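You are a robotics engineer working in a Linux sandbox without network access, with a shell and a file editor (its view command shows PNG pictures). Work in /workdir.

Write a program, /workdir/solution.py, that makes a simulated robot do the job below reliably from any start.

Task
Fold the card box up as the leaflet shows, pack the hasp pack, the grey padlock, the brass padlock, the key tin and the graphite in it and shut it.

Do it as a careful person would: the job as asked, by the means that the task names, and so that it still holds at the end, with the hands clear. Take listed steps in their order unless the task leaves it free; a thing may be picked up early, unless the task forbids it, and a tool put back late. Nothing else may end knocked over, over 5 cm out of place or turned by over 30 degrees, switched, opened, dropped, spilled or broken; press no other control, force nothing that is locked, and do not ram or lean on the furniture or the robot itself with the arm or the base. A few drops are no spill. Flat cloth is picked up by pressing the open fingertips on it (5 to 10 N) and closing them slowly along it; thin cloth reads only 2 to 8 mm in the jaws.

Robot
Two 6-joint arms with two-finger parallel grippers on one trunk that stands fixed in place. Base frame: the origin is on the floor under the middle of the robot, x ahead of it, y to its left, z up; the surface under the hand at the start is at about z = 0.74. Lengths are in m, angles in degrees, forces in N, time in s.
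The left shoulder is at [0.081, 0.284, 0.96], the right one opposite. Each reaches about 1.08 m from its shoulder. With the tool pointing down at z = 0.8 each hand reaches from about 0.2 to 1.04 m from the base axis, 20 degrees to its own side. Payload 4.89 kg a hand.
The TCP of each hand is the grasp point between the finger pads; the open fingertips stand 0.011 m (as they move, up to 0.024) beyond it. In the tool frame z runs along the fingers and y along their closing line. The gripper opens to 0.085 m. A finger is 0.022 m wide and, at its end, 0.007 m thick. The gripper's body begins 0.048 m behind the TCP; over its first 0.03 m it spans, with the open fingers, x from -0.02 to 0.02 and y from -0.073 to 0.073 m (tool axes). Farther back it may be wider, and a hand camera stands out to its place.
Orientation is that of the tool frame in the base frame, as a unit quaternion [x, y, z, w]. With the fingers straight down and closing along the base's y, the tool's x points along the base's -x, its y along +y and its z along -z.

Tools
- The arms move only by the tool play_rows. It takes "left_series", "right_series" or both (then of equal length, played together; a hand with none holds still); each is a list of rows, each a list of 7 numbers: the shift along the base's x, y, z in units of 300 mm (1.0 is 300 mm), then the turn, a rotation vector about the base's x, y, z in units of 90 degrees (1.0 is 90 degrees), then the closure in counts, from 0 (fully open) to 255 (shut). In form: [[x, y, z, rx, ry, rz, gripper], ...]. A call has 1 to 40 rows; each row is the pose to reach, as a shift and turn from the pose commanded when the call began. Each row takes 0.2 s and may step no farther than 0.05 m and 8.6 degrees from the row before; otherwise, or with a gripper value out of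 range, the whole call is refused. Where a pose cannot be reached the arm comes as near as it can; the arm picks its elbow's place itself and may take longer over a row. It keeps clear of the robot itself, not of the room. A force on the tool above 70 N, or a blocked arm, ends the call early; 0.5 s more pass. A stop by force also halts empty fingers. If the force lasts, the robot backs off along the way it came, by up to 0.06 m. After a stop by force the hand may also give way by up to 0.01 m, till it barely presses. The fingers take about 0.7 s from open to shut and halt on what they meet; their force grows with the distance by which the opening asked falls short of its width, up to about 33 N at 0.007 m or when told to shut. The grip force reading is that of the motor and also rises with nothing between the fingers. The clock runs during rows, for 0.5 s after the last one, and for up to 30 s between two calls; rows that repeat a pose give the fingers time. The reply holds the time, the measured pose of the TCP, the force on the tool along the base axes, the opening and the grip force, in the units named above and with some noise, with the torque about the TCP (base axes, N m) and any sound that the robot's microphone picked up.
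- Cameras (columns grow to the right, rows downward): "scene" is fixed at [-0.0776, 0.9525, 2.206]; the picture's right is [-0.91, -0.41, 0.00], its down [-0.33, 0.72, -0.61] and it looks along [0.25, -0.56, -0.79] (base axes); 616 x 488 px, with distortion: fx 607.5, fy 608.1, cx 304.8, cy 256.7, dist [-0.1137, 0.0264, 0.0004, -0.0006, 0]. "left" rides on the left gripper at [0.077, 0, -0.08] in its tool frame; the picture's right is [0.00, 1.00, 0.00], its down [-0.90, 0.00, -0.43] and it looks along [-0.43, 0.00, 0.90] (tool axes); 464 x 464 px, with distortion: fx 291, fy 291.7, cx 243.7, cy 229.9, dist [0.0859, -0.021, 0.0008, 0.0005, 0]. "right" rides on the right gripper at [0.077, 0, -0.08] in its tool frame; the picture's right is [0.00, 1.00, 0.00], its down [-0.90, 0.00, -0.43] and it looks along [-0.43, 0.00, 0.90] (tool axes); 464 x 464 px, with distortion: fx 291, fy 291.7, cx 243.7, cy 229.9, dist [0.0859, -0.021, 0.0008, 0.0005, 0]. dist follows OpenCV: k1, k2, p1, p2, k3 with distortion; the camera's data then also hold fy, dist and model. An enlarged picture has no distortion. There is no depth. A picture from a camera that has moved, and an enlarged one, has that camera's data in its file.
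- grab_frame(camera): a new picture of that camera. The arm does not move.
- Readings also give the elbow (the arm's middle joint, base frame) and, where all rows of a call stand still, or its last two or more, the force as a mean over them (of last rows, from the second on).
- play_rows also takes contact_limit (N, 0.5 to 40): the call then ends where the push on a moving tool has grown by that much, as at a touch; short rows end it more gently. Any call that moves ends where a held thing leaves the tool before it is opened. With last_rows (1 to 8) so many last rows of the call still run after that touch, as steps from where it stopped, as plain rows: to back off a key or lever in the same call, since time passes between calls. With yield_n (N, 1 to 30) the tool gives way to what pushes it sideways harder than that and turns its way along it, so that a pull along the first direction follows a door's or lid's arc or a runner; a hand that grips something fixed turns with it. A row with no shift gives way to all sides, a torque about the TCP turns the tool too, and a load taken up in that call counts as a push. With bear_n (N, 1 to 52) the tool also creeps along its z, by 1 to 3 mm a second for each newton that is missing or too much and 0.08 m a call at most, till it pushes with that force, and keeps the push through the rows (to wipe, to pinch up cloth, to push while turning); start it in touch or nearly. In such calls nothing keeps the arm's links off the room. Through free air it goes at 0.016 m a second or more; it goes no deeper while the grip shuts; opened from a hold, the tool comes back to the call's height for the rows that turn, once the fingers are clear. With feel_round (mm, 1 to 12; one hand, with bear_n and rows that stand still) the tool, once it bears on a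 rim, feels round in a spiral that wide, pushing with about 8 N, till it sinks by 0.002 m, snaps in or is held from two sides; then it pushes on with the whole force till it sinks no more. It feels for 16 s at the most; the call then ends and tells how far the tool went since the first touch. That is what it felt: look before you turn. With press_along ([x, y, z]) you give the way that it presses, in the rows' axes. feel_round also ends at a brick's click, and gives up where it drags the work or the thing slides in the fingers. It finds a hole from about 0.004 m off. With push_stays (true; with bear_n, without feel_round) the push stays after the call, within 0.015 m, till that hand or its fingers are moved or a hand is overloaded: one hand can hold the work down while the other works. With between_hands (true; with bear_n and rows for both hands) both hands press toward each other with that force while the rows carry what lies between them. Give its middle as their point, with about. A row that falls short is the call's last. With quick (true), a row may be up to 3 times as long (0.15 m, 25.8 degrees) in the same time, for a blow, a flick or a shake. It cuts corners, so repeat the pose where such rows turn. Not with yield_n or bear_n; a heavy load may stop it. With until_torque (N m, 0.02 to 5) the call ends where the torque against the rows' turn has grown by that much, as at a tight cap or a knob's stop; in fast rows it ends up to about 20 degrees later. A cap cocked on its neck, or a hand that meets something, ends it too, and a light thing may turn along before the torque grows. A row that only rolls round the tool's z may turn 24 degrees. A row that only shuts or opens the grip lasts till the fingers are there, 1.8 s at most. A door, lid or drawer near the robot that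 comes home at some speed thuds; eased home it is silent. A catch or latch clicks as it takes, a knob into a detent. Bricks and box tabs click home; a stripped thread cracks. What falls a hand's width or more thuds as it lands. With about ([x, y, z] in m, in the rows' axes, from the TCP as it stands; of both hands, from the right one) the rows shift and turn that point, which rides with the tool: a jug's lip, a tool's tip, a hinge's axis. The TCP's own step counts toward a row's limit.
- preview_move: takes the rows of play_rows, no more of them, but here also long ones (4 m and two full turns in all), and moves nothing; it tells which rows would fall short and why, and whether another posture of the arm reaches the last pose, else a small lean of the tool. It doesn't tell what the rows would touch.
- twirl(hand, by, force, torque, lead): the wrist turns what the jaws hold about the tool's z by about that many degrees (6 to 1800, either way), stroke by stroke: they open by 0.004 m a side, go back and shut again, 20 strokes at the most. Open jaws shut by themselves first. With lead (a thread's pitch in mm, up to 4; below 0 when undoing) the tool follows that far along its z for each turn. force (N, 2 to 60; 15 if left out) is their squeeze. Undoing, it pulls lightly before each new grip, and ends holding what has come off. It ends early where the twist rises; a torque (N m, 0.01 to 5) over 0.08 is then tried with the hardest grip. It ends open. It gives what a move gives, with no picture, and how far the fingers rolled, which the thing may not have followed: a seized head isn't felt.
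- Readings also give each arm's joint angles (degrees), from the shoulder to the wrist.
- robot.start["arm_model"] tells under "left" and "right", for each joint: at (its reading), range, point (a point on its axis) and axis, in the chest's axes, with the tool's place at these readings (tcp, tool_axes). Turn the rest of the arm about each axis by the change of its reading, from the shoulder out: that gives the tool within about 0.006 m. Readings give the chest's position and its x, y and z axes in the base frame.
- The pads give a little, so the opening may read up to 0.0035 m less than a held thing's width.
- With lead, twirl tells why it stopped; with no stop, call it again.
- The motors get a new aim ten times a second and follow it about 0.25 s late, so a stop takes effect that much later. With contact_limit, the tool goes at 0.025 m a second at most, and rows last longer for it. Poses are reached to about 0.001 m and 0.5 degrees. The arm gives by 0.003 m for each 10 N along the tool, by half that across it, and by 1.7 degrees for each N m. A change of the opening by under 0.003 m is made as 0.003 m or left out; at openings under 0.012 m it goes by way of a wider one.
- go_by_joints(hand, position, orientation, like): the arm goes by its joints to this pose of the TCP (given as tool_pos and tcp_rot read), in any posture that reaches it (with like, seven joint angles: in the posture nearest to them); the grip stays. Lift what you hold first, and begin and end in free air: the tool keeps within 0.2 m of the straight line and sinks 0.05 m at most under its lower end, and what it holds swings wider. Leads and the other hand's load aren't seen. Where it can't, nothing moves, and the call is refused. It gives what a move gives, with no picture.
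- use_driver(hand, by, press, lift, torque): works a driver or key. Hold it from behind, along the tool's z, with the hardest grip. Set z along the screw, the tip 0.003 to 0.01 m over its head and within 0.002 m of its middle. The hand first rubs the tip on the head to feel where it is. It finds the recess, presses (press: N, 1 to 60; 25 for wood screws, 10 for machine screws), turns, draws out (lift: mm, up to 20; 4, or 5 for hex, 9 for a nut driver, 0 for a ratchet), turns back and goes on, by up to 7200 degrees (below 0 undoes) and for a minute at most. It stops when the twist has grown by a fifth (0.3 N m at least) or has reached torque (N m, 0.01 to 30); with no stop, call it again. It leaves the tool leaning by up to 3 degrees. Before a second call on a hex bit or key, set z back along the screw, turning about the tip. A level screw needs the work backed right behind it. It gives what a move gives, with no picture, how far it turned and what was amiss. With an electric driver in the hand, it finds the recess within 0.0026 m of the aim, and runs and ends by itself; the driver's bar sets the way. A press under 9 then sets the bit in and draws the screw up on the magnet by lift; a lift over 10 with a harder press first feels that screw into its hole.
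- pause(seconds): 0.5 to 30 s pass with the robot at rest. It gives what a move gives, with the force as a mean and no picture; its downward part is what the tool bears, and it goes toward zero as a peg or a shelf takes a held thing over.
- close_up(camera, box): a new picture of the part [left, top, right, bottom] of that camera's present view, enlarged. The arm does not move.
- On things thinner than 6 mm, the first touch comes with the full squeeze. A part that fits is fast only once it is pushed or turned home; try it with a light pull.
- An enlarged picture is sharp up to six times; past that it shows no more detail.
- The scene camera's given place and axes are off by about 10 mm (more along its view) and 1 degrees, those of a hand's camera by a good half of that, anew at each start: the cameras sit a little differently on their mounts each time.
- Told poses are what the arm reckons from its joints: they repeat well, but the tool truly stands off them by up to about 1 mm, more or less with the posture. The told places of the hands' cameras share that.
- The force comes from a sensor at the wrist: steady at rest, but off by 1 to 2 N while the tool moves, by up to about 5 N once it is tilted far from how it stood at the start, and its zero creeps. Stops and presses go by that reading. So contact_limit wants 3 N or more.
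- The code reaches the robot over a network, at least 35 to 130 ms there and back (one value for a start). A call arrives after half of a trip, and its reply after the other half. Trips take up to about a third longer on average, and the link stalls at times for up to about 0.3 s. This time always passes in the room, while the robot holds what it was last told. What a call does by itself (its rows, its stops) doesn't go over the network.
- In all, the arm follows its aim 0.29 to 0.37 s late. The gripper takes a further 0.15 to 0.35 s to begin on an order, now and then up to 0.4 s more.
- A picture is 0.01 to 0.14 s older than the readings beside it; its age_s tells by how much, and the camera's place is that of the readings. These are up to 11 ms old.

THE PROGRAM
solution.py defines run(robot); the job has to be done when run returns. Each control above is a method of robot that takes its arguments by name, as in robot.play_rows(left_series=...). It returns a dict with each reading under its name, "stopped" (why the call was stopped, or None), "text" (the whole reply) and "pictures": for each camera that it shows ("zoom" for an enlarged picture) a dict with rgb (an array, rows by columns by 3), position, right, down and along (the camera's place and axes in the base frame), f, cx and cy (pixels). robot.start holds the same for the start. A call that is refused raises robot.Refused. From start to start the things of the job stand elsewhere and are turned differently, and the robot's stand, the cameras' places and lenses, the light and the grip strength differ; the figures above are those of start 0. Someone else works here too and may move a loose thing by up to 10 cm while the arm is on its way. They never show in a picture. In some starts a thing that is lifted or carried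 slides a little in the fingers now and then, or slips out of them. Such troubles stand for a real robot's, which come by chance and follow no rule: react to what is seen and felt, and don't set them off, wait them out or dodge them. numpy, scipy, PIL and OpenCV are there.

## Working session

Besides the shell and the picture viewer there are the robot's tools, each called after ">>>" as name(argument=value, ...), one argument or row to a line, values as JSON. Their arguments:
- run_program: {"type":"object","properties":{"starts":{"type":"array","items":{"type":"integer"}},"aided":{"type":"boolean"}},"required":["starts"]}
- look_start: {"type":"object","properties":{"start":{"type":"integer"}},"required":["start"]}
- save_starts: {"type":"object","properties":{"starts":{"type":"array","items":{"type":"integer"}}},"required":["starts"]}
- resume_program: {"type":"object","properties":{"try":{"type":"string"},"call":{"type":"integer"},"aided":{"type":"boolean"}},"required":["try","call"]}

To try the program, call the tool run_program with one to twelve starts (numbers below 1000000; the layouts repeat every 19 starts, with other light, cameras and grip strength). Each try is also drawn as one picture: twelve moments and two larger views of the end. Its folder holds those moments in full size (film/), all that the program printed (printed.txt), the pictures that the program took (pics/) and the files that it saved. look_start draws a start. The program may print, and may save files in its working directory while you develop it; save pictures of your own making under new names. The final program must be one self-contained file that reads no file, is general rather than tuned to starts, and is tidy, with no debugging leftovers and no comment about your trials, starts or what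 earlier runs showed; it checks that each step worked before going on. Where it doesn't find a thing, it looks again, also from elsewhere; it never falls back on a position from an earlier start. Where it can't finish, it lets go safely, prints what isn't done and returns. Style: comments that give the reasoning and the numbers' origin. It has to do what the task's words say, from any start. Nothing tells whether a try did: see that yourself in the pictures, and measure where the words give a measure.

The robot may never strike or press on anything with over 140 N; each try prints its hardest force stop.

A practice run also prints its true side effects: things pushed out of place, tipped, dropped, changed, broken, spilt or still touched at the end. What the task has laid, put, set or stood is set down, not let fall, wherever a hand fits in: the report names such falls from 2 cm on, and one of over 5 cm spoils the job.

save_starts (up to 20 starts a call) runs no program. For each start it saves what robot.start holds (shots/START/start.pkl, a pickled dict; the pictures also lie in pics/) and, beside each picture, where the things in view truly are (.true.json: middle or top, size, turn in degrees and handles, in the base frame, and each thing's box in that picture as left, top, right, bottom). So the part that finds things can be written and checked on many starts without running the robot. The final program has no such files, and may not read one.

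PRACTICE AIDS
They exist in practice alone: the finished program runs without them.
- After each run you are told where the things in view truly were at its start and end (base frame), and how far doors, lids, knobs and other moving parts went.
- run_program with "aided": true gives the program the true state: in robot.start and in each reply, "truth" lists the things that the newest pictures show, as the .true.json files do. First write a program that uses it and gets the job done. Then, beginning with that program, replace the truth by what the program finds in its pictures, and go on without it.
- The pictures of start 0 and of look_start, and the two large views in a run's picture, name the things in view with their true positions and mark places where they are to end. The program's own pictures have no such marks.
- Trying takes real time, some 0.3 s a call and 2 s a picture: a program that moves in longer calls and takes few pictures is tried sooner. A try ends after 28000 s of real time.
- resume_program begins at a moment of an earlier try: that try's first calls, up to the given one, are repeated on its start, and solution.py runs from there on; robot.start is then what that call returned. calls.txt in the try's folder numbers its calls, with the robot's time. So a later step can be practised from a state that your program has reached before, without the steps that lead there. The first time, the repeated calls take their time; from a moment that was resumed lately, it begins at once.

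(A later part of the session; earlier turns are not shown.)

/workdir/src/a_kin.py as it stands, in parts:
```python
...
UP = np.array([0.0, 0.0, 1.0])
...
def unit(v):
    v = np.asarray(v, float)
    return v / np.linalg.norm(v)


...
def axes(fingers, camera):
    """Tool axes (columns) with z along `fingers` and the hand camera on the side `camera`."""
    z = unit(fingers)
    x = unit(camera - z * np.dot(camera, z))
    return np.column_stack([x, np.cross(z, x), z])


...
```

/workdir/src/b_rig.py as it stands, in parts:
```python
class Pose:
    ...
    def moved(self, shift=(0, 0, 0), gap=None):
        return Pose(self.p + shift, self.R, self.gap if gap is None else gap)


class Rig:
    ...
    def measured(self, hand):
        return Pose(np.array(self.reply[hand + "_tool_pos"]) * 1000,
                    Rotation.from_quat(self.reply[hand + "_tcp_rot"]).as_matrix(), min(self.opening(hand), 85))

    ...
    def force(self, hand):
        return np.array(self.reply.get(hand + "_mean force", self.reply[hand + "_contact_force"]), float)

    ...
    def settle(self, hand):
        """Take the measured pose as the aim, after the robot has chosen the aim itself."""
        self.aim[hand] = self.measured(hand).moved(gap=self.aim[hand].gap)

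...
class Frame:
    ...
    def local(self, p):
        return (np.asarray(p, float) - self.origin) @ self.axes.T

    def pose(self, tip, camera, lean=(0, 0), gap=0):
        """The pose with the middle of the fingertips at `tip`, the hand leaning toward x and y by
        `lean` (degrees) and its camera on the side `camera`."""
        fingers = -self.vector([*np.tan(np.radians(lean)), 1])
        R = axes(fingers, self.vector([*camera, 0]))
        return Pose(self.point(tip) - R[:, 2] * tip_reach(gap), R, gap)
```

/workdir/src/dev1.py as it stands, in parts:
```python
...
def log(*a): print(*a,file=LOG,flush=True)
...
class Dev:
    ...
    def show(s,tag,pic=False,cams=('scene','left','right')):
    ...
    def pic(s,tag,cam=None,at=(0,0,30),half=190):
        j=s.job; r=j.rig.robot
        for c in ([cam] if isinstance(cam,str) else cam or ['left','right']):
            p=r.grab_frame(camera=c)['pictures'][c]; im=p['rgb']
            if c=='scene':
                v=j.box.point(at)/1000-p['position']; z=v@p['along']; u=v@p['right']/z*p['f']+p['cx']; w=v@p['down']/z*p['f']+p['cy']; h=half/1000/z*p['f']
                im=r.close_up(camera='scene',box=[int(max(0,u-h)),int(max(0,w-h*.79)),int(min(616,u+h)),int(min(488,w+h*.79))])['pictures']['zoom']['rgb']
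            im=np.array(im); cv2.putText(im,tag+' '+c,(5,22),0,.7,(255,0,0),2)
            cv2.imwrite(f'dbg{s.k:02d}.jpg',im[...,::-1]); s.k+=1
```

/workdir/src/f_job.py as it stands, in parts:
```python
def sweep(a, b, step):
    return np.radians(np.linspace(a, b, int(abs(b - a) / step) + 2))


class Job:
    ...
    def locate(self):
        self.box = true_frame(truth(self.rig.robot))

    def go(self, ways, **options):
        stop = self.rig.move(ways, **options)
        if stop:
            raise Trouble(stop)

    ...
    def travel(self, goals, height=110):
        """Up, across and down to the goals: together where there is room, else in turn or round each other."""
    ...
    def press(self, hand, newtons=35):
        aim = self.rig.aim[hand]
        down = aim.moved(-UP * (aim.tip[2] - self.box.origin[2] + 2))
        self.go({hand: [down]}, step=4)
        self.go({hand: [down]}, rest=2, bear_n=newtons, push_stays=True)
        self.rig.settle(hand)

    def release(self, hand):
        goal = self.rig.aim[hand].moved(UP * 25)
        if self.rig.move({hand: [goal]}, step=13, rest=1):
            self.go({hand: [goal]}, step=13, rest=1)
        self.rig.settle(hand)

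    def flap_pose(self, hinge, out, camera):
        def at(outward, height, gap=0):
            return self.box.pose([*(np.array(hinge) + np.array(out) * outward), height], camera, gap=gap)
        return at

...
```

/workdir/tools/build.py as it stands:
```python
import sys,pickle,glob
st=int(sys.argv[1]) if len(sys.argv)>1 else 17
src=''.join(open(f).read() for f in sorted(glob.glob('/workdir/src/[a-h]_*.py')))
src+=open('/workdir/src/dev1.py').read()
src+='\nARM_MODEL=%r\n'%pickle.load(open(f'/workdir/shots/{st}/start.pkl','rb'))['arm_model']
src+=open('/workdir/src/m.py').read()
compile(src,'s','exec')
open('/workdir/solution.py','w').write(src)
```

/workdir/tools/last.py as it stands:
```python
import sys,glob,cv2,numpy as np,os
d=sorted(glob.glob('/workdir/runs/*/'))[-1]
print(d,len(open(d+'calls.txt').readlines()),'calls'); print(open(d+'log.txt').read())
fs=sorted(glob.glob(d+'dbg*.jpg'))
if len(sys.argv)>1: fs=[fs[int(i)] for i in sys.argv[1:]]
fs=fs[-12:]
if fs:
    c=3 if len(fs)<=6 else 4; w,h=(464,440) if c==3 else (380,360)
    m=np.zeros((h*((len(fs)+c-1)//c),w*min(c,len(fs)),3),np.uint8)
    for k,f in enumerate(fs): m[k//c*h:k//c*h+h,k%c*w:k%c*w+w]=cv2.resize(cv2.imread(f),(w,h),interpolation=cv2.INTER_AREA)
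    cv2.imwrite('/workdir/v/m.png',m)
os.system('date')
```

View /workdir/v/leaf.png

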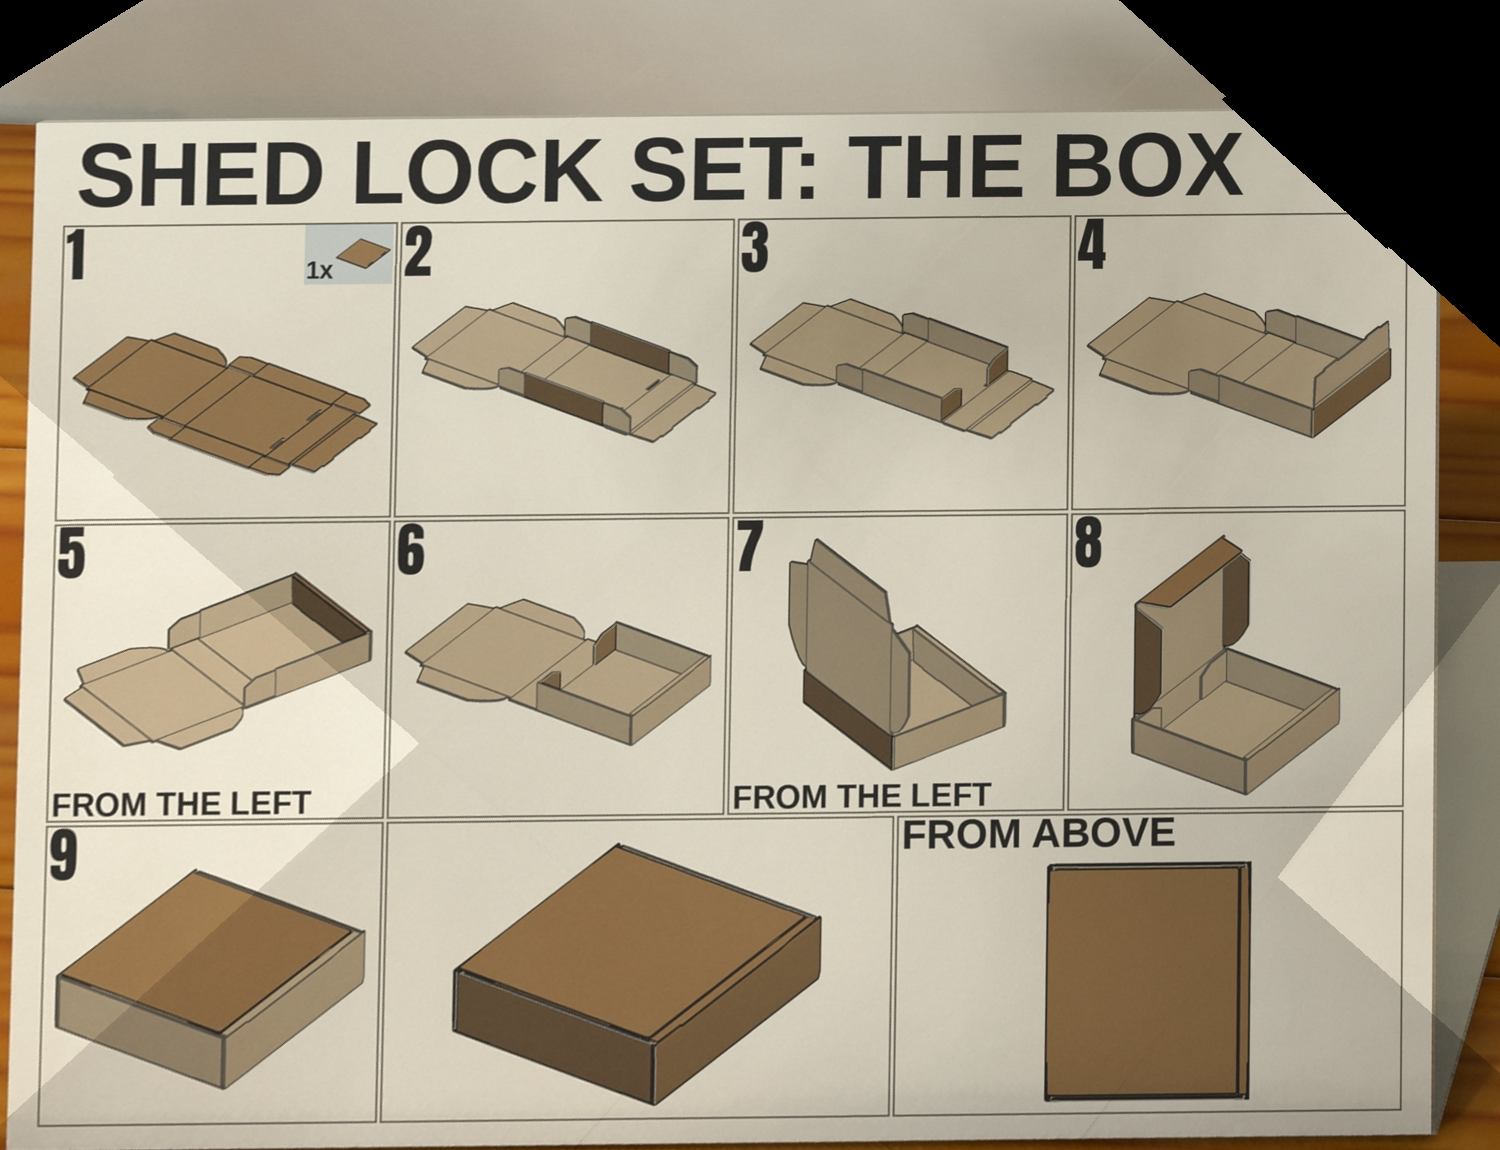

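View /workdir/v/blank.png

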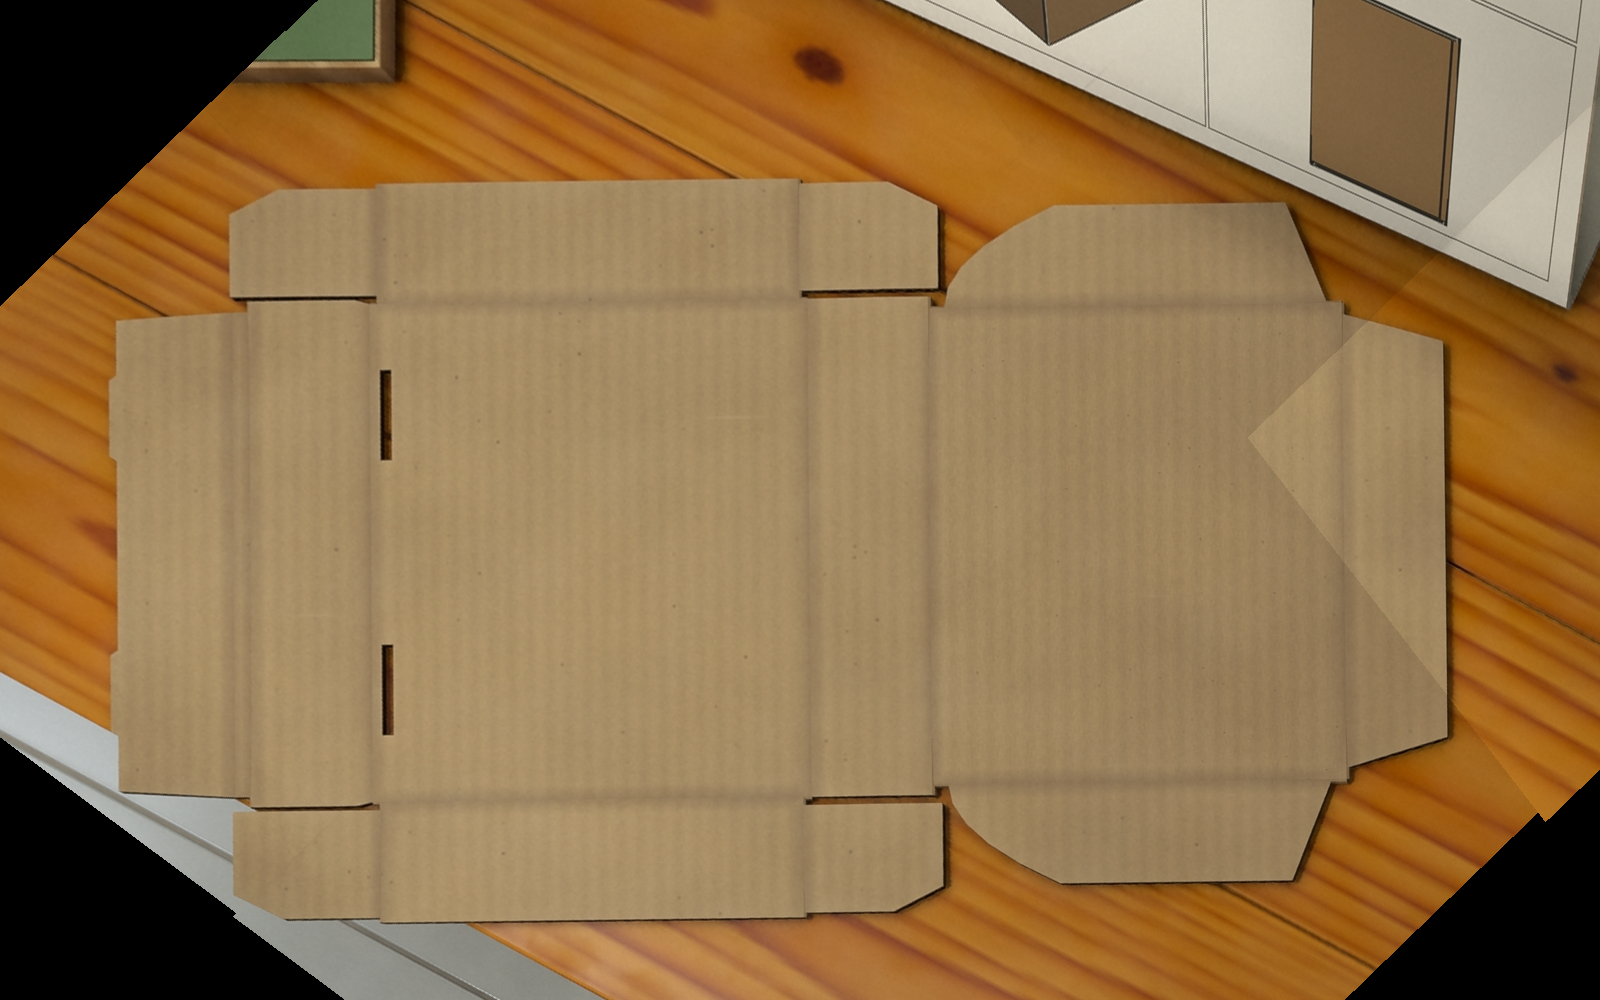

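```bash
cd /workdir; python3 - <<'E'
import json,glob
seen={}
for f in glob.glob('shots/17/pics/*.true.json')+glob.glob('shots/8/pics/*.true.json'):
    for t in json.load(open(f))['things']:
        if t['name'] not in seen: seen[t['name']]=t
for n,t in seen.items():
    print(n,{k:v for k,v in t.items() if k in('shut_open','moves','handles','goal','top','size')})
E
cat runs/016_start17/log.txt; ls runs/016_start17; tail -20 runs/016_start17/printed.txt
```

```text
card box {'size': [0.203, 0.178, 0.003]}
hasp pack {'size': [0.092, 0.038, 0.018]}
card box inside {'top': [0.434, -0.17, 0.743], 'size': [0.176, 0.141]}
grey padlock {'size': [0.045, 0.065, 0.018]}
brass padlock {'size': [0.04, 0.059, 0.016]}
key tin {'size': [0.046, 0.046, 0.018]}
graphite {'size': [0.078, 0.026, 0.018]}
box leaflet {'size': [0.42, 0.193, 0.265]}
card box left front ear {'handles': [[0.581, -0.063, 0.741]], 'moves': 'turns', 'shut_open': [90.0, 0.0]}
card box left side {'moves': 'turns', 'shut_open': [90.0, 0.0]}
card box left back ear {'handles': [[0.514, -0.327, 0.741]], 'moves': 'turns', 'shut_open': [90.0, 0.0]}
shed set board {'size': [0.2, 0.26, 0.011]}
card box front wall {'moves': 'turns', 'shut_open': [90.0, 0.0]}
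card box wall top {'moves': 'turns', 'shut_open': [90.0, 0.0]}
card box inner wall {'handles': [[0.48, 0.011, 0.741]], 'moves': 'turns', 'shut_open': [90.0, 0.0]}
card box back wall {'moves': 'turns', 'shut_open': [90.0, 0.0]}
card box left lid wing {'handles': [[0.618, -0.402, 0.741]], 'moves': 'turns', 'shut_open': [90.0, 0.0]}
card box lid {'moves': 'turns', 'shut_open': [90.0, 0.0]}
card box lid flap {'handles': [[0.486, -0.502, 0.741]], 'moves': 'turns', 'shut_open': [90.0, 0.0]}
   table -1.5 [ 0.7  0.3 -0.1]
   push 11.0 42.5 [-11.3  -1.3   1.9]
[16s] off FL [-3.4  4.2 33.5] FR [-0.4  0.2 -0.3] at[ 3.4 -0.9  1. ] tilt0  
[21s] peak FL [-3.3  4.  33.6] FR [ 0.1  0.5 -0.4] at[ 3.4 -0.9  1. ] tilt0  
[24s] back FL [-2.9  4.3 33.3] FR [ 0.1 -0.2 -0.1] at[ 3.4 -0.9  1. ] tilt0  
[27s] peak FL [-3.1  4.1 33.1] FR [-0.6  0.7  0.1] at[ 3.4 -0.9  1. ] tilt0  
[32s] side FL [-0.1 -0.3 -0.4] FR [ 0.   0.2 -0.9] at[ 3.4 -0.9  2. ] tilt0  
   table -1.448 [ 1.2 -0.7  2.2]
   push 12.3 42.5 [13.   0.8  1.7]
[47s] off FL [ 0.6 -0.3  0.3] FR [-2.9 -2.4 34. ] at[-2.1  0.9  1. ] tilt0 ls=19 
[52s] peak FL [2.7 0.3 3.9] FR [-3.  -1.8 34.1] at[-2.1  0.9  1. ] tilt0 ls=127 
[55s] back FL [-0.2  0.7  1. ] FR [-2.8 -1.6 34.1] at[-2.1  0.9  1. ] tilt0 ls=44 
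[58s] peak FL [2.9 1.5 3.4] FR [-2.6 -2.  33.8] at[-2.1  0.9  1. ] tilt0 ls=129 
[62s] side FL [ 0.4 -0.  -0.6] FR [ 0.3 -0.  -0.4] at[-1.1  1.2  1. ] tilt0 ls=69 
[76s] ear peak FL [-0.6  0.4  0.1] FR [-2.1 -2.2 35.1] at[0.2 0.4 1. ] tilt0 lfe=159 ls=62 
[79s] ear FL [ 0.6 -0.2 -0.1] FR [-1.9 -2.3 35. ] at[0.2 0.4 1. ] tilt0 lfe=87 
[87s] ear peak FL [ 1.  -0.5  0.1] FR [-2.2 -2.2 35. ] at[0.2 0.4 1. ] tilt0  
[90s] ear FL [ 0.5  0.  -0.2] FR [-1.6 -2.  35. ] at[0.2 0.4 1. ] tilt0  
   table -1.5 [-0.3 -0.6  1.3]
   push 15.4 45 [-0.4 15.3  6.2]
[100s] pried FL [-0.3  8.2  8.6] FR [-1.7 -3.4 34.7] at[0.2 0.4 1. ] tilt0 iw=47 wt=20 
[103s] off FL [ 0.5 -0.6  0.9] FR [-2.  -3.  35.2] at[0.2 0.4 1. ] tilt0 iw=20 wt=6 
[106s] up FL [-0.9  3.1  1.4] FR [-1.7 -3.  34.9] at[0.2 0.4 1. ] tilt0 iw=52 wt=22 fw=26 
[109s] up2 FL [0.3 3.  3.5] FR [-1.4 -2.6 34.6] at[0.2 0.4 1. ] tilt0 iw=73 fw=50 wt=23 
[110s] over FL [0.3 1.3 2.1] FR [-1.7 -3.2 35. ] at[0.2 0.4 1. ] tilt0 iw=66 wt=19 fw=74 lfe=97 
[112s] over2 FL [0.2 1.4 1.4] FR [-1.6 -2.6 34.9] at[0.2 0.4 1. ] tilt0 iw=59 wt=17 fw=94 lfe=123 ls=67 
[114s] down FL [-4.4 -2.3 22.9] FR [-1.5 -3.3 34.7] at[0.2 0.4 1. ] tilt0 fw=101 lfe=136 ls=72 
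TROUBLE stopped in row 7 (left hand): the force on the tool passed its limit at 71 N (the readings are from after the stop); the commanded pose is now the measured one
[116s] trouble FL [-14.5 -23.7  64.7] FR [-0.9 -2.  33.5] at[ 1.7 -1.3  1. ] tilt0 fw=103 lfe=145 ls=70 stopped in row 7 (left hand): the force on the tool passed its limit at 71 N (the readings
calls.txt
dbg00.jpg
dbg01.jpg
dbg02.jpg
dbg03.jpg
dbg04.jpg
dbg05.jpg
dbg06.jpg
film
film.png
log.txt
pics
printed.txt
solution.py
```

```bash
cd /workdir
cat > src/m.py <<'E'

def run(robot):
    j=Job(robot); rig=j.rig
    try:
        for s in (-1,1):
            j.locate()
            worker, holder = (j.front, j.back)[::s]
            at = j.flap_pose((s * 101.3, s * 25), (s, 0), (0, s))
            j.travel({holder: j.box.pose((-s * 45, -s * 45, 10), (0, -s), (0, -s * 15), 50), worker: at(58.5, 10)})
            j.press(holder)
            hand=worker; length=49.5
            out = unit(at(1, 0).p - at(0, 0).p)
            def where(tag):
                m=rig.measured(hand); l=j.box.local(m.p+m.R[:,2]*24.2); log('    tip',l, 'out',round(abs(l[0])-101.3-5.7,1)); j.dev.show(tag,cams=('left','right'))
            j.go({hand: [at(length + 9, 3), at(length + 9, -2)]}, step=3, rest=2); where('down')
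            j.go({hand: [rig.aim[hand]]}, rest=3, bear_n=14, press_along=list(map(float,-out))); where('bear'); log(rig.reply['text'][:600])
            rig.settle(hand)
            j.go({hand: [rig.aim[hand].moved(UP*18)]}, step=3, bear_n=14, press_along=list(map(float,-out))); where('rise')
            rig.settle(hand)
            j.go({hand: [at(5.7 + 43 * np.cos(a), -1.5 + 45 * np.sin(a)) for a in sweep(30, 50, 5)]}, step=8); where('arc')
            r = length - 13
            def inward(a):
                gap = np.interp(np.degrees(a), [30, 90], [55, 24])
                if a <= np.pi / 2:
                    return at(length * np.cos(a) + 1.5 * np.sin(a) - gap / 2, max(5, length * np.sin(a) - 12), gap)
                return at(r * np.cos(a) + 1.5 * np.sin(a) - gap / 2, 1.5 + r * np.sin(a) - 1.5 * np.cos(a), gap)
            j.go({hand: [at(length, length - 5), at(length + 12, length - 15), at(length + 12, length - 10, 55),
                        at(length + 4 - 27.5, length - 10, 55)]}, step=12, rest=1); where('off')
            first=0
            for peak,hold in ([(135,0),(135,10),(135,20),(135,30),(135,30)] if s<0 else [(135,0),(145,0),(155,0),(165,0)]):
                j.go({hand: [inward(a) for a in sweep(first, peak, 10)]}, step=12, rest=1); first=80
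                j.dev.show(f'peak{peak}')
                if hold: rig.reply=robot.pause(seconds=hold); j.dev.show(f'held{hold}',cams=[hand])
                j.go({hand: [inward(a) for a in sweep(peak,90,15)]+[at(8, r, 40),at(8,length+12,40)]}, step=12, rest=1)
                j.dev.show('rest')
                j.go({hand: [at(8, r, 40)]}, step=12)
            j.go({hand: [at(8,length+12,40)]}, step=12)
            j.release(holder); j.dev.show('side',True)
    except Trouble as e:
        log('TROUBLE',e); j.dev.show('trouble',True)
E
python3 tools/build.py 17
```

```text
(no output)
```

>>> run_program(
  starts=[17],
  aided=true,
)

```text
start 17: the program ran to its end; ended at 210 s after 150 calls; force stops 0; side effects: none; picture: runs/017_start17/film.png
truly, at the start (base frame, m): card box middle [0.435, -0.168, 0.741], turned 166.0 degrees; hasp pack middle [0.537, 0.242, 0.76], turned -45.0 degrees; card box inside top [0.434, -0.17, 0.743], turned 166.0 degrees; grey padlock middle [0.533, 0.126, 0.76], turned -45.0 degrees; brass padlock middle [0.469, 0.186, 0.759], turned -45.0 degrees; key tin middle [0.634, 0.193, 0.76], turned -45.0 degrees; graphite middle [0.592, 0.286, 0.76], turned -45.0 degrees; box leaflet middle [0.832, -0.185, 0.873], turned -89.0 degrees; card box left front ear middle [0.585, -0.088, 0.741], turned to -0.0 degrees (shut 90.0, open 0.0); card box left side middle [0.557, -0.199, 0.741], turned to 0.0 degrees (shut 90.0, open 0.0); card box left back ear middle [0.529, -0.309, 0.741], turned to 0.0 degrees (shut 90.0, open 0.0); shed set board middle [0.556, 0.207, 0.745], turned -45.0 degrees; card box front wall middle [0.463, -0.058, 0.741], turned to -0.0 degrees (shut 90.0, open 0.0); card box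 wall top middle [0.469, -0.031, 0.741], turned to -0.0 degrees (shut 90.0, open 0.0); card box inner wall middle [0.476, -0.004, 0.741], turned to -0.0 degrees (shut 90.0, open 0.0); card box back wall middle [0.407, -0.279, 0.741], turned to -0.0 degrees (shut 90.0, open 0.0)
truly, at the end (base frame, m): card box middle [0.437, -0.17, 0.741], turned 166.0 degrees; hasp pack middle [0.537, 0.242, 0.76], turned -45.0 degrees; card box inside top [0.437, -0.172, 0.743], turned 166.0 degrees; grey padlock middle [0.533, 0.126, 0.76], turned -45.0 degrees; brass padlock middle [0.469, 0.186, 0.759], turned -45.0 degrees; key tin middle [0.634, 0.193, 0.76], turned -45.0 degrees; graphite middle [0.592, 0.286, 0.76], turned -45.0 degrees; card box left side middle [0.538, -0.195, 0.766], turned to 83.8 degrees (shut 90.0, open 0.0); card box back wall middle [0.41, -0.281, 0.742], turned to 0.0 degrees (shut 90.0, open 0.0); card box right side middle [0.314, -0.141, 0.742], turned to 0.0 degrees (shut 90.0, open 0.0); card box left front ear middle [0.572, -0.086, 0.765], turned to -14.3 degrees (shut 90.0, open 0.0); card box right back ear middle [0.288, -0.251, 0.742], turned to 0.0 degrees (shut 90.0, open 0.0); card box left back ear middle [0.518, -0.306, 0.765], turned to -14.3 degrees (shut 90.0, open 0.0); card box front wall middle [0.464, -0.06, 0.742], turned to 0.0 degrees (shut 90.0, open 0.0); card box wall top middle [0.47, -0.033, 0.742], turned to -0.0 degrees (shut 90.0, open 0.0); card box lid middle [0.385, -0.386, 0.742], turned to -0.0 degrees (shut 90.0, open 0.0)
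truly, parts that move: card box left front ear turns from 90 (shut) to 0 (open) degrees: -0 at the start, -30 to 0.1 on the way, -14.3 at the end; card box left side turns from 90 (shut) to 0 (open) degrees: 0 at the start, 0 to 147.8 on the way, 83.8 at the end; card box left back ear turns from 90 (shut) to 0 (open) degrees: 0 at the start, -30 to 0 on the way, -14.3 at the end; card box front wall turns from 90 (shut) to 0 (open) degrees: -0 at the start, -0 to -0 on the way, 0 at the end; card box wall top turns from 90 (shut) to 0 (open) degrees: -0 at the start, -0 to -0 on the way, -0 at the end; card box inner wall turns from 90 (shut) to 0 (open) degrees: -0 at the start, -0 to -0 on the way, -0 at the end; card box back wall turns from 90 (shut) to 0 (open) degrees: -0 at the start, -0 to -0 on the way, 0 at the end; card box right side turns from 90 (shut) to 0 (open) degrees: -0 at the start, -0 to -0 on the way, 0 at the end
```

```bash
cd /workdir; python3 tools/last.py
```

```text
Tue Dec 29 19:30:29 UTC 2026
/workdir/runs/017_start17/ 150 calls
    tip [-160.3  -25.4   -1.8] out 53.3
[10s] down FL [-4.4  6.7 33.2] FR [ 0.1  0.7 -0.1] at[-0.   0.3  1. ] tilt0  
    tip [-154.7  -26.4   -1.8] out 47.7
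[11s] bear FL [-3.7  6.2 33.3] FR [-7.4 -1.4  1.3] at[ 1.2 -0.4  1. ] tilt0  
clock: 11.2
left_tool_pos: [0.4925, -0.1321, 0.7645]
left_tcp_rot: [0.781, 0.61, -0.104, 0.08]
left_contact_force: [-2.2, 6.6, 34.2]
left_mean force: [-2.08, 6.92, 33.29]
left_still pressing with: 35
left_moment: [0.44, 0.33, 0.01]
left_finger_gap: 0.0531
left_gripper_force: 11.0
left_joint angles: [36.0, 42.2, 0.0, 94.9, 142.6, 76.0, -67.4]
left_elbow: [0.2871, 0.247, 1.2751]
right_tool_pos: [0.2789, -0.1558, 0.7624]
right_tcp_rot: [-0.614, 0.79, 0.004, -0.006]
right_contact_force: [-11.3, 0.3, 2.1]
right_mean force: [-7.47, 0.5, 1.29]
right_moment: [-0.06, 0.28, 0.0]
right_finger_gap: 0.0
ri
    tip [-146.3  -25.    16.5] out 39.3
[13s] rise FL [-2.6  5.4 33.2] FR [-0.1  0.5 -0.6] at[ 3.4 -0.9  1. ] tilt0  
    tip [-135.6  -25.3   32.5] out 28.6
[15s] arc FL [-3.3  5.3 33.8] FR [ 0.2  0.6 -1. ] at[ 3.4 -0.9  1. ] tilt0  
    tip [-127.6  -25.6   35.3] out 20.6
[19s] off FL [-3.3  5.  33.3] FR [ 0.2  0.1 -0.4] at[ 3.4 -0.9  1. ] tilt0  
[24s] peak135 FL [-3.3  4.7 33.4] FR [ 0.3  0.6 -0.2] at[ 3.4 -0.9  1. ] tilt0  
[27s] rest FL [-3.1  4.7 33.5] FR [ 0.  -0.1 -0.7] at[ 3.4 -0.9  1. ] tilt0  
[31s] peak135 FL [-3.2  4.6 33.3] FR [-0.2  0.4 -0.3] at[ 3.4 -0.9  1. ] tilt0  
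[42s] held10 FL [-3.1  4.4 33.3] FR [-0.1  0.3 -0.2] at[ 3.4 -0.9  1. ] tilt0  
[45s] rest FL [-3.2  4.2 33.2] FR [-0.   0.5 -1.1] at[ 3.4 -0.9  1. ] tilt0  
[49s] peak135 FL [-2.9  3.7 33.3] FR [ 0.2  0.7 -0.1] at[ 3.4 -0.9  1. ] tilt0  
[70s] held20 FL [-3.   3.7 33.1] FR [ 0.3  0.5 -0.2] at[ 3.6 -1.9  1. ] tilt0  
[73s] rest FL [-2.7  3.8 33.9] FR [-0.3  0.9 -0.7] at[ 3.6 -1.9  1. ] tilt0  
[77s] peak135 FL [-2.8  3.3 33.8] FR [0.  0.7 0.4] at[ 3.6 -1.9  1. ] tilt0  
[108s] held30 FL [-2.6  3.  33.7] FR [0.1 0.6 0.5] at[ 3.6 -1.9  1. ] tilt0  
[111s] rest FL [-2.5  2.5 33.3] FR [ 0.3  0.6 -0.5] at[ 3.6 -1.9  1. ] tilt0  
[115s] peak135 FL [-3.1  3.6 36. ] FR [-0.5  0.2 -0.1] at[ 3.6 -1.9  1. ] tilt0  
[146s] held30 FL [-2.8  3.  35.5] FR [-0.4  0.3 -0.1] at[ 3.6 -1.9  1. ] tilt0  
[149s] rest FL [-2.7  2.7 35.4] FR [ 0.6  0.5 -0.7] at[ 3.6 -1.9  1. ] tilt0  
[155s] side FL [-0.8 -0.5 -0.1] FR [ 0.4  0.6 -1.1] at[ 2.7 -2.1  2. ] tilt0  
    tip [159.9  24.8  -0.4] out 52.9
[163s] down FL [-0.  -0.1  2.6] FR [-1.6 -2.2 34.5] at[0.5 0.5 1. ] tilt0  
    tip [155.6  26.1  -0.6] out 48.6
[165s] bear FL [ 7.7 -0.7  2.4] FR [-2.  -2.  34.8] at[-0.5  0.3  1. ] tilt0  
clock: 164.8
left_tool_pos: [0.5944, -0.1835, 0.7636]
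left_tcp_rot: [0.787, 0.616, 0.003, 0.006]
left_contact_force: [10.1, -2.6, 2.8]
left_mean force: [7.28, -2.54, 2.37]
left_moment: [0.02, -0.22, -0.01]
left_finger_gap: 0.0
left_gripper_force: 32.8
left_joint angles: [39.0, 55.9, 0.0, 63.7, 120.3, 90.2, -64.9]
left_elbow: [0.3291, 0.1929, 1.1981]
right_tool_pos: [0.3819, -0.2096, 0.7647]
right_tcp_rot: [-0.612, 0.781, 0.081, 0.1]
right_contact_force: [-2.7, -1.5, 34.7]
right_mean force: [-2.47, -1.47, 34.77]
right_still pressing with: 35
right_moment: [-0.17, 0.47, 0.12]
right_finger_gap: 0
    tip [152.3  26.6  15.2] out 45.3
[167s] rise FL [ 9.9  1.9 -1.7] FR [-2.5 -1.7 34.9] at[-0.5  0.3  1. ] tilt0 ls=19 
    tip [135.8  25.8  37.7] out 28.8
[169s] arc FL [10.1  5.1  6.4] FR [-3.2 -2.2 34.5] at[-0.5  0.3  1. ] tilt0 ls=52 
    tip [124.1  23.9  36.5] out 17.1
[173s] off FL [ 0.1 -0.6 -0.1] FR [-2.9 -1.5 34.5] at[-0.5  0.3  1. ] tilt0 ls=22 
[177s] peak135 FL [4.5 0.2 1.4] FR [-2.7 -1.8 34.5] at[-0.7  1.3  1. ] tilt0 ls=133 
[180s] rest FL [-0.  -0.3  0. ] FR [-2.7 -1.5 34.6] at[-0.7  1.3  1. ] tilt0 ls=69 
[185s] peak145 FL [ 5.7 -0.8  5.4] FR [-3.  -1.4 34.5] at[-0.7  1.3  1. ] tilt0 ls=138 lfe=-6 lbe=-6 
[188s] rest FL [ 0.1 -0.6 -0.4] FR [-2.5 -1.1 35. ] at[-0.7  1.3  1. ] tilt0 ls=75 lfe=-1 lbe=-1 
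[192s] peak155 FL [7.3 0.7 9. ] FR [-2.5 -1.1 34.6] at[-0.7  1.3  1. ] tilt0 ls=143 lfe=-17 lbe=-17 
[196s] rest FL [-0.2 -0.4  0.1] FR [-2.6 -1.3 34.8] at[-0.7  1.3  1. ] tilt0 ls=80 lfe=-5 lbe=-5 
[201s] peak165 FL [ 5.7  2.8 16.7] FR [-2.3 -1.3 34.2] at[-0.7  1.3  1. ] tilt0 ls=148 lfe=-30 lbe=-30 
[204s] rest FL [-0.4  0.   0.1] FR [-2.1 -0.7 34.7] at[-0.7  1.3  1. ] tilt0 ls=84 lfe=-14 lbe=-14 
[210s] side FL [0.4 0.1 0.1] FR [ 0.9  0.2 -0.4] at[-0.7  1.3  1. ] tilt0  
```

```bash
cd /workdir
cat > src/m.py <<'E'

def run(robot):
    j=Job(robot); rig=j.rig
    try:
        for s in (-1,1):
            j.locate()
            worker, holder = (j.front, j.back)[::s]
            at = j.flap_pose((s * 101.3, s * 25), (s, 0), (0, s))
            j.travel({holder: j.box.pose((-s * 45, -s * 45, 10), (0, -s), (0, -s * 15), 50), worker: at(20, 10)})
            j.press(holder)
            hand=worker; length=49.5
            out = unit(at(1, 0).p - at(0, 0).p)
            def where(tag):
                m=rig.measured(hand); l=j.box.local(m.p+m.R[:,2]*24.2); log('    tip',l, 'out',round(abs(l[0])-101.3-5.7,1)); j.dev.show(tag,cams=[hand]); return l
            j.go({hand: [at(20, 0)]}, step=4, rest=2); z=where('top')[2]-3+.3
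            j.go({hand: [at(20, 8),at(length+9,8),at(length+9,z)]}, step=10, rest=1); where('down')
            j.go({hand: [rig.aim[hand]]}, rest=4, bear_n=15, press_along=list(map(float,-out))); where('bear')
            rig.settle(hand)
            j.go({hand: [rig.aim[hand].moved(UP*18)]}, step=3, bear_n=15, press_along=list(map(float,-out))); l=where('rise')
            if abs(rig.force(hand)@out)<4: j.release(holder); continue
            rig.settle(hand)
            j.go({hand: [at(5.7 + 43 * np.cos(a), -1.5 + 45 * np.sin(a)) for a in sweep(30, 50, 5)]}, step=8); where('arc')
            r = length - 13
            def inward(a):
                gap = np.interp(np.degrees(a), [30, 90], [55, 24])
                if a <= np.pi / 2:
                    return at(length * np.cos(a) + 1.5 * np.sin(a) - gap / 2, max(5, length * np.sin(a) - 12), gap)
                return at(r * np.cos(a) + 1.5 * np.sin(a) - gap / 2, 1.5 + r * np.sin(a) - 1.5 * np.cos(a), gap)
            j.go({hand: [at(length, length - 5), at(length + 12, length - 15), at(length + 12, length - 10, 55),
                        at(length + 4 - 27.5, length - 10, 55)]}, step=12, rest=1); where('off')
            first=0
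            for peak,hold in ([(140,0),(140,10),(140,20),(140,30),(140,30)] if s<0 else [(153,20),(153,20)]):
                j.go({hand: [inward(a) for a in sweep(first, peak, 10)]}, step=12, rest=1); first=80
                j.dev.show(f'peak{peak}',cams=[hand])
                if hold: rig.reply=robot.pause(seconds=hold); j.dev.show(f'held{hold}',cams=[hand])
                j.go({hand: [inward(a) for a in sweep(peak,90,15)]+[at(8, r, 40),at(8,length+12,40)]}, step=12, rest=1)
                j.dev.show('rest',cams=[hand])
                j.go({hand: [at(8, r, 40)]}, step=12)
            j.go({hand: [at(8,length+12,40)]}, step=12)
            j.release(holder); j.dev.show('side',True)
    except Trouble as e:
        log('TROUBLE',e); j.dev.show('trouble',True)
E
python3 tools/build.py 17
```

```text
(no output)
```

>>> run_program(
  starts=[17],
  aided=true,
)

```text
start 17: the program ran to its end; ended at 99 s after 59 calls; force stops 0; side effects: none; picture: runs/018_start17/film.png
truly, at the start (base frame, m): card box middle [0.435, -0.168, 0.741], turned 166.0 degrees; hasp pack middle [0.537, 0.242, 0.76], turned -45.0 degrees; card box inside top [0.434, -0.17, 0.743], turned 166.0 degrees; grey padlock middle [0.533, 0.126, 0.76], turned -45.0 degrees; brass padlock middle [0.469, 0.186, 0.759], turned -45.0 degrees; key tin middle [0.634, 0.193, 0.76], turned -45.0 degrees; graphite middle [0.592, 0.286, 0.76], turned -45.0 degrees; box leaflet middle [0.832, -0.185, 0.873], turned -89.0 degrees; card box left front ear middle [0.585, -0.088, 0.741], turned to -0.0 degrees (shut 90.0, open 0.0); card box left side middle [0.557, -0.199, 0.741], turned to 0.0 degrees (shut 90.0, open 0.0); card box left back ear middle [0.529,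 -0.309, 0.741], turned to 0.0 degrees (shut 90.0, open 0.0); shed set board middle [0.556, 0.207, 0.745], turned -45.0 degrees; card box front wall middle [0.463, -0.058, 0.741], turned to -0.0 degrees (shut 90.0, open 0.0); card box wall top middle [0.469, -0.031, 0.741], turned to -0.0 degrees (shut 90.0, open 0.0); card box inner wall middle [0.476, -0.004, 0.741], turned to -0.0 degrees (shut 90.0, open 0.0); card box back wall middle [0.407, -0.279, 0.741], turned to -0.0 degrees (shut 90.0, open 0.0)
truly, at the end (base frame, m): card box middle [0.434, -0.168, 0.742], turned 166.0 degrees; hasp pack middle [0.537, 0.242, 0.76], turned -45.0 degrees; card box inside top [0.433, -0.169, 0.743], turned 166.0 degrees; grey padlock middle [0.533, 0.126, 0.76], turned -45.0 degrees; brass padlock middle [0.469, 0.186, 0.759], turned -45.0 degrees; key tin middle [0.634, 0.193, 0.76], turned -45.0 degrees; graphite middle [0.592, 0.286, 0.76], turned -45.0 degrees; card box left side middle [0.534, -0.192, 0.766], turned to 86.7 degrees (shut 90.0, open 0.0); card box back wall middle [0.406, -0.278, 0.742], turned to 0.0 degrees (shut 90.0, open 0.0); card box left front ear middle [0.567, -0.083, 0.766], turned to -11.9 degrees (shut 90.0, open 0.0); card box right side middle [0.311, -0.137, 0.742], turned to 0.0 degrees (shut 90.0, open 0.0); card box right back ear middle [0.284, -0.247, 0.742], turned to 0.1 degrees (shut 90.0, open 0.0); card box left back ear middle [0.512, -0.303, 0.766], turned to -11.9 degrees (shut 90.0, open 0.0); card box front wall middle [0.461, -0.057, 0.742], turned to 0.0 degrees (shut 90.0, open 0.0); card box lid middle [0.38, -0.383, 0.741], turned to -0.0 degrees (shut 90.0, open 0.0); card box wall top middle [0.468, -0.03,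 0.742], turned to -0.0 degrees (shut 90.0, open 0.0)
truly, parts that move: card box left front ear turns from 90 (shut) to 0 (open) degrees: -0 at the start, -25.8 to -0 on the way, -11.9 at the end; card box left side turns from 90 (shut) to 0 (open) degrees: 0 at the start, 0 to 145.4 on the way, 86.7 at the end; card box left back ear turns from 90 (shut) to 0 (open) degrees: 0 at the start, -25.8 to 0 on the way, -11.9 at the end; card box front wall turns from 90 (shut) to 0 (open) degrees: -0 at the start, -0 to -0 on the way, 0 at the end; card box wall top turns from 90 (shut) to 0 (open) degrees: -0 at the start, -0 to -0 on the way, -0 at the end; card box inner wall turns from 90 (shut) to 0 (open) degrees: -0 at the start, -0 to -0 on the way, -0 at the end; card box back wall turns from 90 (shut) to 0 (open) degrees: -0 at the start, -0 to -0 on the way, 0 at the end; card box right side turns from 90 (shut) to 0 (open) degrees: -0 at the start, -0 to -0 on the way, 0 at the end
```

```bash
cd /workdir; python3 tools/last.py
```

```text
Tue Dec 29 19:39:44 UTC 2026
/workdir/runs/018_start17/ 59 calls
    tip [-121.5  -25.4    2.4] out 14.5
[9s] top FL [-5.3  7.3 34.7] FR [ 0.1 -0.8  6.5] at[-0.   0.3  1. ] tilt0  
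    tip [-159.9  -24.9   -0.1] out 52.9
[11s] down FL [-5.3  7.4 34.5] FR [-0.2  0.6  0.4] at[-0.   0.3  1. ] tilt0  
    tip [-148.8  -24.8    2.5] out 41.8
[13s] bear FL [-5.1  7.1 34.6] FR [-4.  -0.   6.9] at[-0.   0.3  1. ] tilt0  
    tip [-129.1  -25.2   17.6] out 22.1
[15s] rise FL [-5.3  7.  34.9] FR [-0.   0.5 -0.5] at[-0.   0.3  1. ] tilt0  
    tip [120.8  24.1   2.5] out 13.8
[25s] top FL [-1.2 -1.   5.4] FR [-2.7 -2.  36.6] at[ 0.2 -0.4  1. ] tilt0  
    tip [159.7  25.    0.3] out 52.7
[27s] down FL [-0.   0.1  0.3] FR [-2.8 -1.6 36.5] at[ 0.2 -0.4  1. ] tilt0  
    tip [154.9  25.8   1.7] out 47.9
[29s] bear FL [10.1  0.6 -0.2] FR [-3.3 -1.7 37.3] at[-1.   0.3  1. ] tilt0 ls=2 
    tip [151.3  25.7  18. ] out 44.3
[31s] rise FL [ 9.4  1.8 -2. ] FR [-3.5 -1.6 37.6] at[-1.   0.3  1. ] tilt0 ls=21 
    tip [136.1  25.7  37.4] out 29.1
[33s] arc FL [11.4  3.4  6.1] FR [-3.6 -1.8 37.2] at[-1.   0.3  1. ] tilt0 ls=50 
    tip [123.1  23.9  35. ] out 16.1
[36s] off FL [ 0.7 -0.3 -0.3] FR [-3.2 -1.4 37.1] at[-1.   0.3  1. ] tilt0 ls=21 
[41s] peak153 FL [ 9.8 -0.2  8.8] FR [-3.6 -1.4 37.2] at[-1.   0.3  1. ] tilt0 ls=142 lfe=-16 lbe=-16 
[62s] held20 FL [8.1 0.1 7. ] FR [-3.5 -1.2 37.2] at[-1.   0.3  1. ] tilt0 ls=145 lfe=-26 lbe=-26 
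[65s] rest FL [ 0.2 -0.   0.8] FR [-3.6 -1.  37.1] at[-1.   0.3  1. ] tilt0 ls=87 lfe=-12 lbe=-12 
[69s] peak153 FL [ 7.4 -0.9  6.6] FR [-3.4 -0.9 37.2] at[-1.   0.3  1. ] tilt0 ls=144 lfe=-22 lbe=-22 
[90s] held20 FL [6.5 0.6 7.2] FR [-3.5 -0.9 37.1] at[-1.   0.3  1. ] tilt0 ls=145 lfe=-25 lbe=-25 
[93s] rest FL [0.6 0.1 0.2] FR [-3.3 -0.9 37.1] at[-1.   0.3  1. ] tilt0 ls=87 lfe=-12 lbe=-12 
[98s] side FL [ 0.1 -0.3 -0.2] FR [0.1 0.8 0.2] at[-1.   0.3  2. ] tilt0  
```

```bash
cd /workdir
cat > src/m.py <<'E'

def run(robot):
    j=Job(robot); rig=j.rig
    try:
        s=-1
        worker, holder = (j.front, j.back)[::s]
        hand=worker; length=49.5
        def where(tag):
            m=rig.measured(hand); l=j.box.local(m.p+m.R[:,2]*24.2); log('    tip',l, 'out',round(abs(l[0])-101.3-5.7,1),'base',m.p,'M',j.box.axes@rig.reply[hand+'_moment']*100); j.dev.show(tag,cams=[hand]); return l
        def zoom(tag):
            im=np.array(robot.close_up(camera=hand,box=[184,240,304,360])['pictures']['zoom']['rgb']); cv2.putText(im,tag,(5,22),0,.7,(255,0,0),2)
            cv2.imwrite(f'dbg{j.dev.k:02d}.jpg',im[...,::-1]); j.dev.k+=1
        at = j.flap_pose((s * 101.3, s * 25), (s, 0), (0, s))
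        j.travel({holder: j.box.pose((-s * 45, -s * 45, 10), (0, -s), (0, -s * 15), 50), worker: at(58.5, 10)})
        j.press(holder)
        for y,z in ((-25,-.3),(50,-1),(-70,-1)):
            j.locate()
            at = j.flap_pose((s * 101.3, y), (s, 0), (0, s))
            j.go({hand: [at(length+9,8),at(length+9,z)]}, step=10, rest=2); where('down'); j.dev.pic('down',hand)
            for d in (0,2,4,7):
                j.go({hand: [at(length+5.7-d,z)]}, step=2, rest=2); where(f'in{d}')
                if d==2: zoom('in2')
            for h in (2,5,10):
                j.go({hand: [at(length+5.7-7,z+h)]}, step=2, rest=2); where(f'up{h}')
            j.go({hand: [at(length+12,12)]}, step=8)
    except Trouble as e:
        log('TROUBLE',e); j.dev.show('trouble',True)
E
python3 tools/build.py 17
```

```text
(no output)
```

>>> run_program(
  starts=[17],
  aided=true,
)

```text
start 17: the program ran to its end; ended at 53 s after 72 calls; force stops 0; side effects: kit box is still touched; picture: runs/019_start17/film.png
truly, at the start (base frame, m): card box middle [0.435, -0.168, 0.741], turned 166.0 degrees; hasp pack middle [0.537, 0.242, 0.76], turned -45.0 degrees; card box inside top [0.434, -0.17, 0.743], turned 166.0 degrees; grey padlock middle [0.533, 0.126, 0.76], turned -45.0 degrees; brass padlock middle [0.469, 0.186, 0.759], turned -45.0 degrees; key tin middle [0.634, 0.193, 0.76], turned -45.0 degrees; graphite middle [0.592, 0.286, 0.76], turned -45.0 degrees; box leaflet middle [0.832, -0.185, 0.873], turned -89.0 degrees; card box left front ear middle [0.585, -0.088, 0.741], turned to -0.0 degrees (shut 90.0, open 0.0); card box left side middle [0.557, -0.199, 0.741], turned to 0.0 degrees (shut 90.0, open 0.0); card box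 left back ear middle [0.529, -0.309, 0.741], turned to 0.0 degrees (shut 90.0, open 0.0); shed set board middle [0.556, 0.207, 0.745], turned -45.0 degrees; card box front wall middle [0.463, -0.058, 0.741], turned to -0.0 degrees (shut 90.0, open 0.0); card box wall top middle [0.469, -0.031, 0.741], turned to -0.0 degrees (shut 90.0, open 0.0); card box inner wall middle [0.476, -0.004, 0.741], turned to -0.0 degrees (shut 90.0, open 0.0); card box back wall middle [0.407, -0.279, 0.741], turned to -0.0 degrees (shut 90.0, open 0.0)
truly, at the end (base frame, m): card box middle [0.439, -0.172, 0.741], turned 166.0 degrees; hasp pack middle [0.537, 0.242, 0.76], turned -45.0 degrees; brass padlock middle [0.469, 0.186, 0.759], turned -45.0 degrees; key tin middle [0.634, 0.193, 0.76], turned -45.0 degrees; graphite middle [0.592, 0.286, 0.76], turned -45.0 degrees; card box right back ear middle [0.29, -0.253, 0.742], turned to 0.0 degrees (shut 90.0, open 0.0); card box front wall middle [0.466, -0.061, 0.742], turned to 0.0 degrees (shut 90.0, open 0.0); card box right side middle [0.316, -0.142, 0.741], turned to -0.0 degrees (shut 90.0, open 0.0); card box left side middle [0.562, -0.202, 0.742], turned to 0.0 degrees (shut 90.0, open 0.0); card box wall top middle [0.472, -0.034, 0.742], turned to -0.0 degrees (shut 90.0, open 0.0); card box left front ear middle [0.588, -0.09, 0.742], turned to 0.0 degrees (shut 90.0, open 0.0); card box right lid wing middle [0.273, -0.364, 0.742], turned to -0.0 degrees (shut 90.0, open 0.0); card box back wall middle [0.412, -0.283, 0.741], turned to 0.0 degrees (shut 90.0, open 0.0); card box left back ear middle [0.535, -0.312, 0.742], turned to 0.0 degrees (shut 90.0, open 0.0); card box lid middle [0.387, -0.388, 0.742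], turned to -0.0 degrees (shut 90.0, open 0.0); card box left lid wing middle [0.499, -0.418, 0.742], turned to 0.0 degrees (shut 90.0, open 0.0)
truly, parts that move: card box left front ear turns from 90 (shut) to 0 (open) degrees: -0 at the start, -0 to -0 on the way, 0 at the end; card box left side turns from 90 (shut) to 0 (open) degrees: 0 at the start, 0 to 0 on the way, 0 at the end; card box left back ear turns from 90 (shut) to 0 (open) degrees: 0 at the start, 0 to 0 on the way, 0 at the end; card box front wall turns from 90 (shut) to 0 (open) degrees: -0 at the start, -0 to -0 on the way, 0 at the end; card box wall top turns from 90 (shut) to 0 (open) degrees: -0 at the start, -0 to -0 on the way, -0 at the end; card box inner wall turns from 90 (shut) to 0 (open) degrees: -0 at the start, -0 to -0 on the way, -0 at the end; card box back wall turns from 90 (shut) to 0 (open) degrees: -0 at the start, -0 to -0 on the way, 0 at the end; card box right side turns from 90 (shut) to 0 (open) degrees: -0 at the start, -0 to 9.9 on the way, -0 at the end
```

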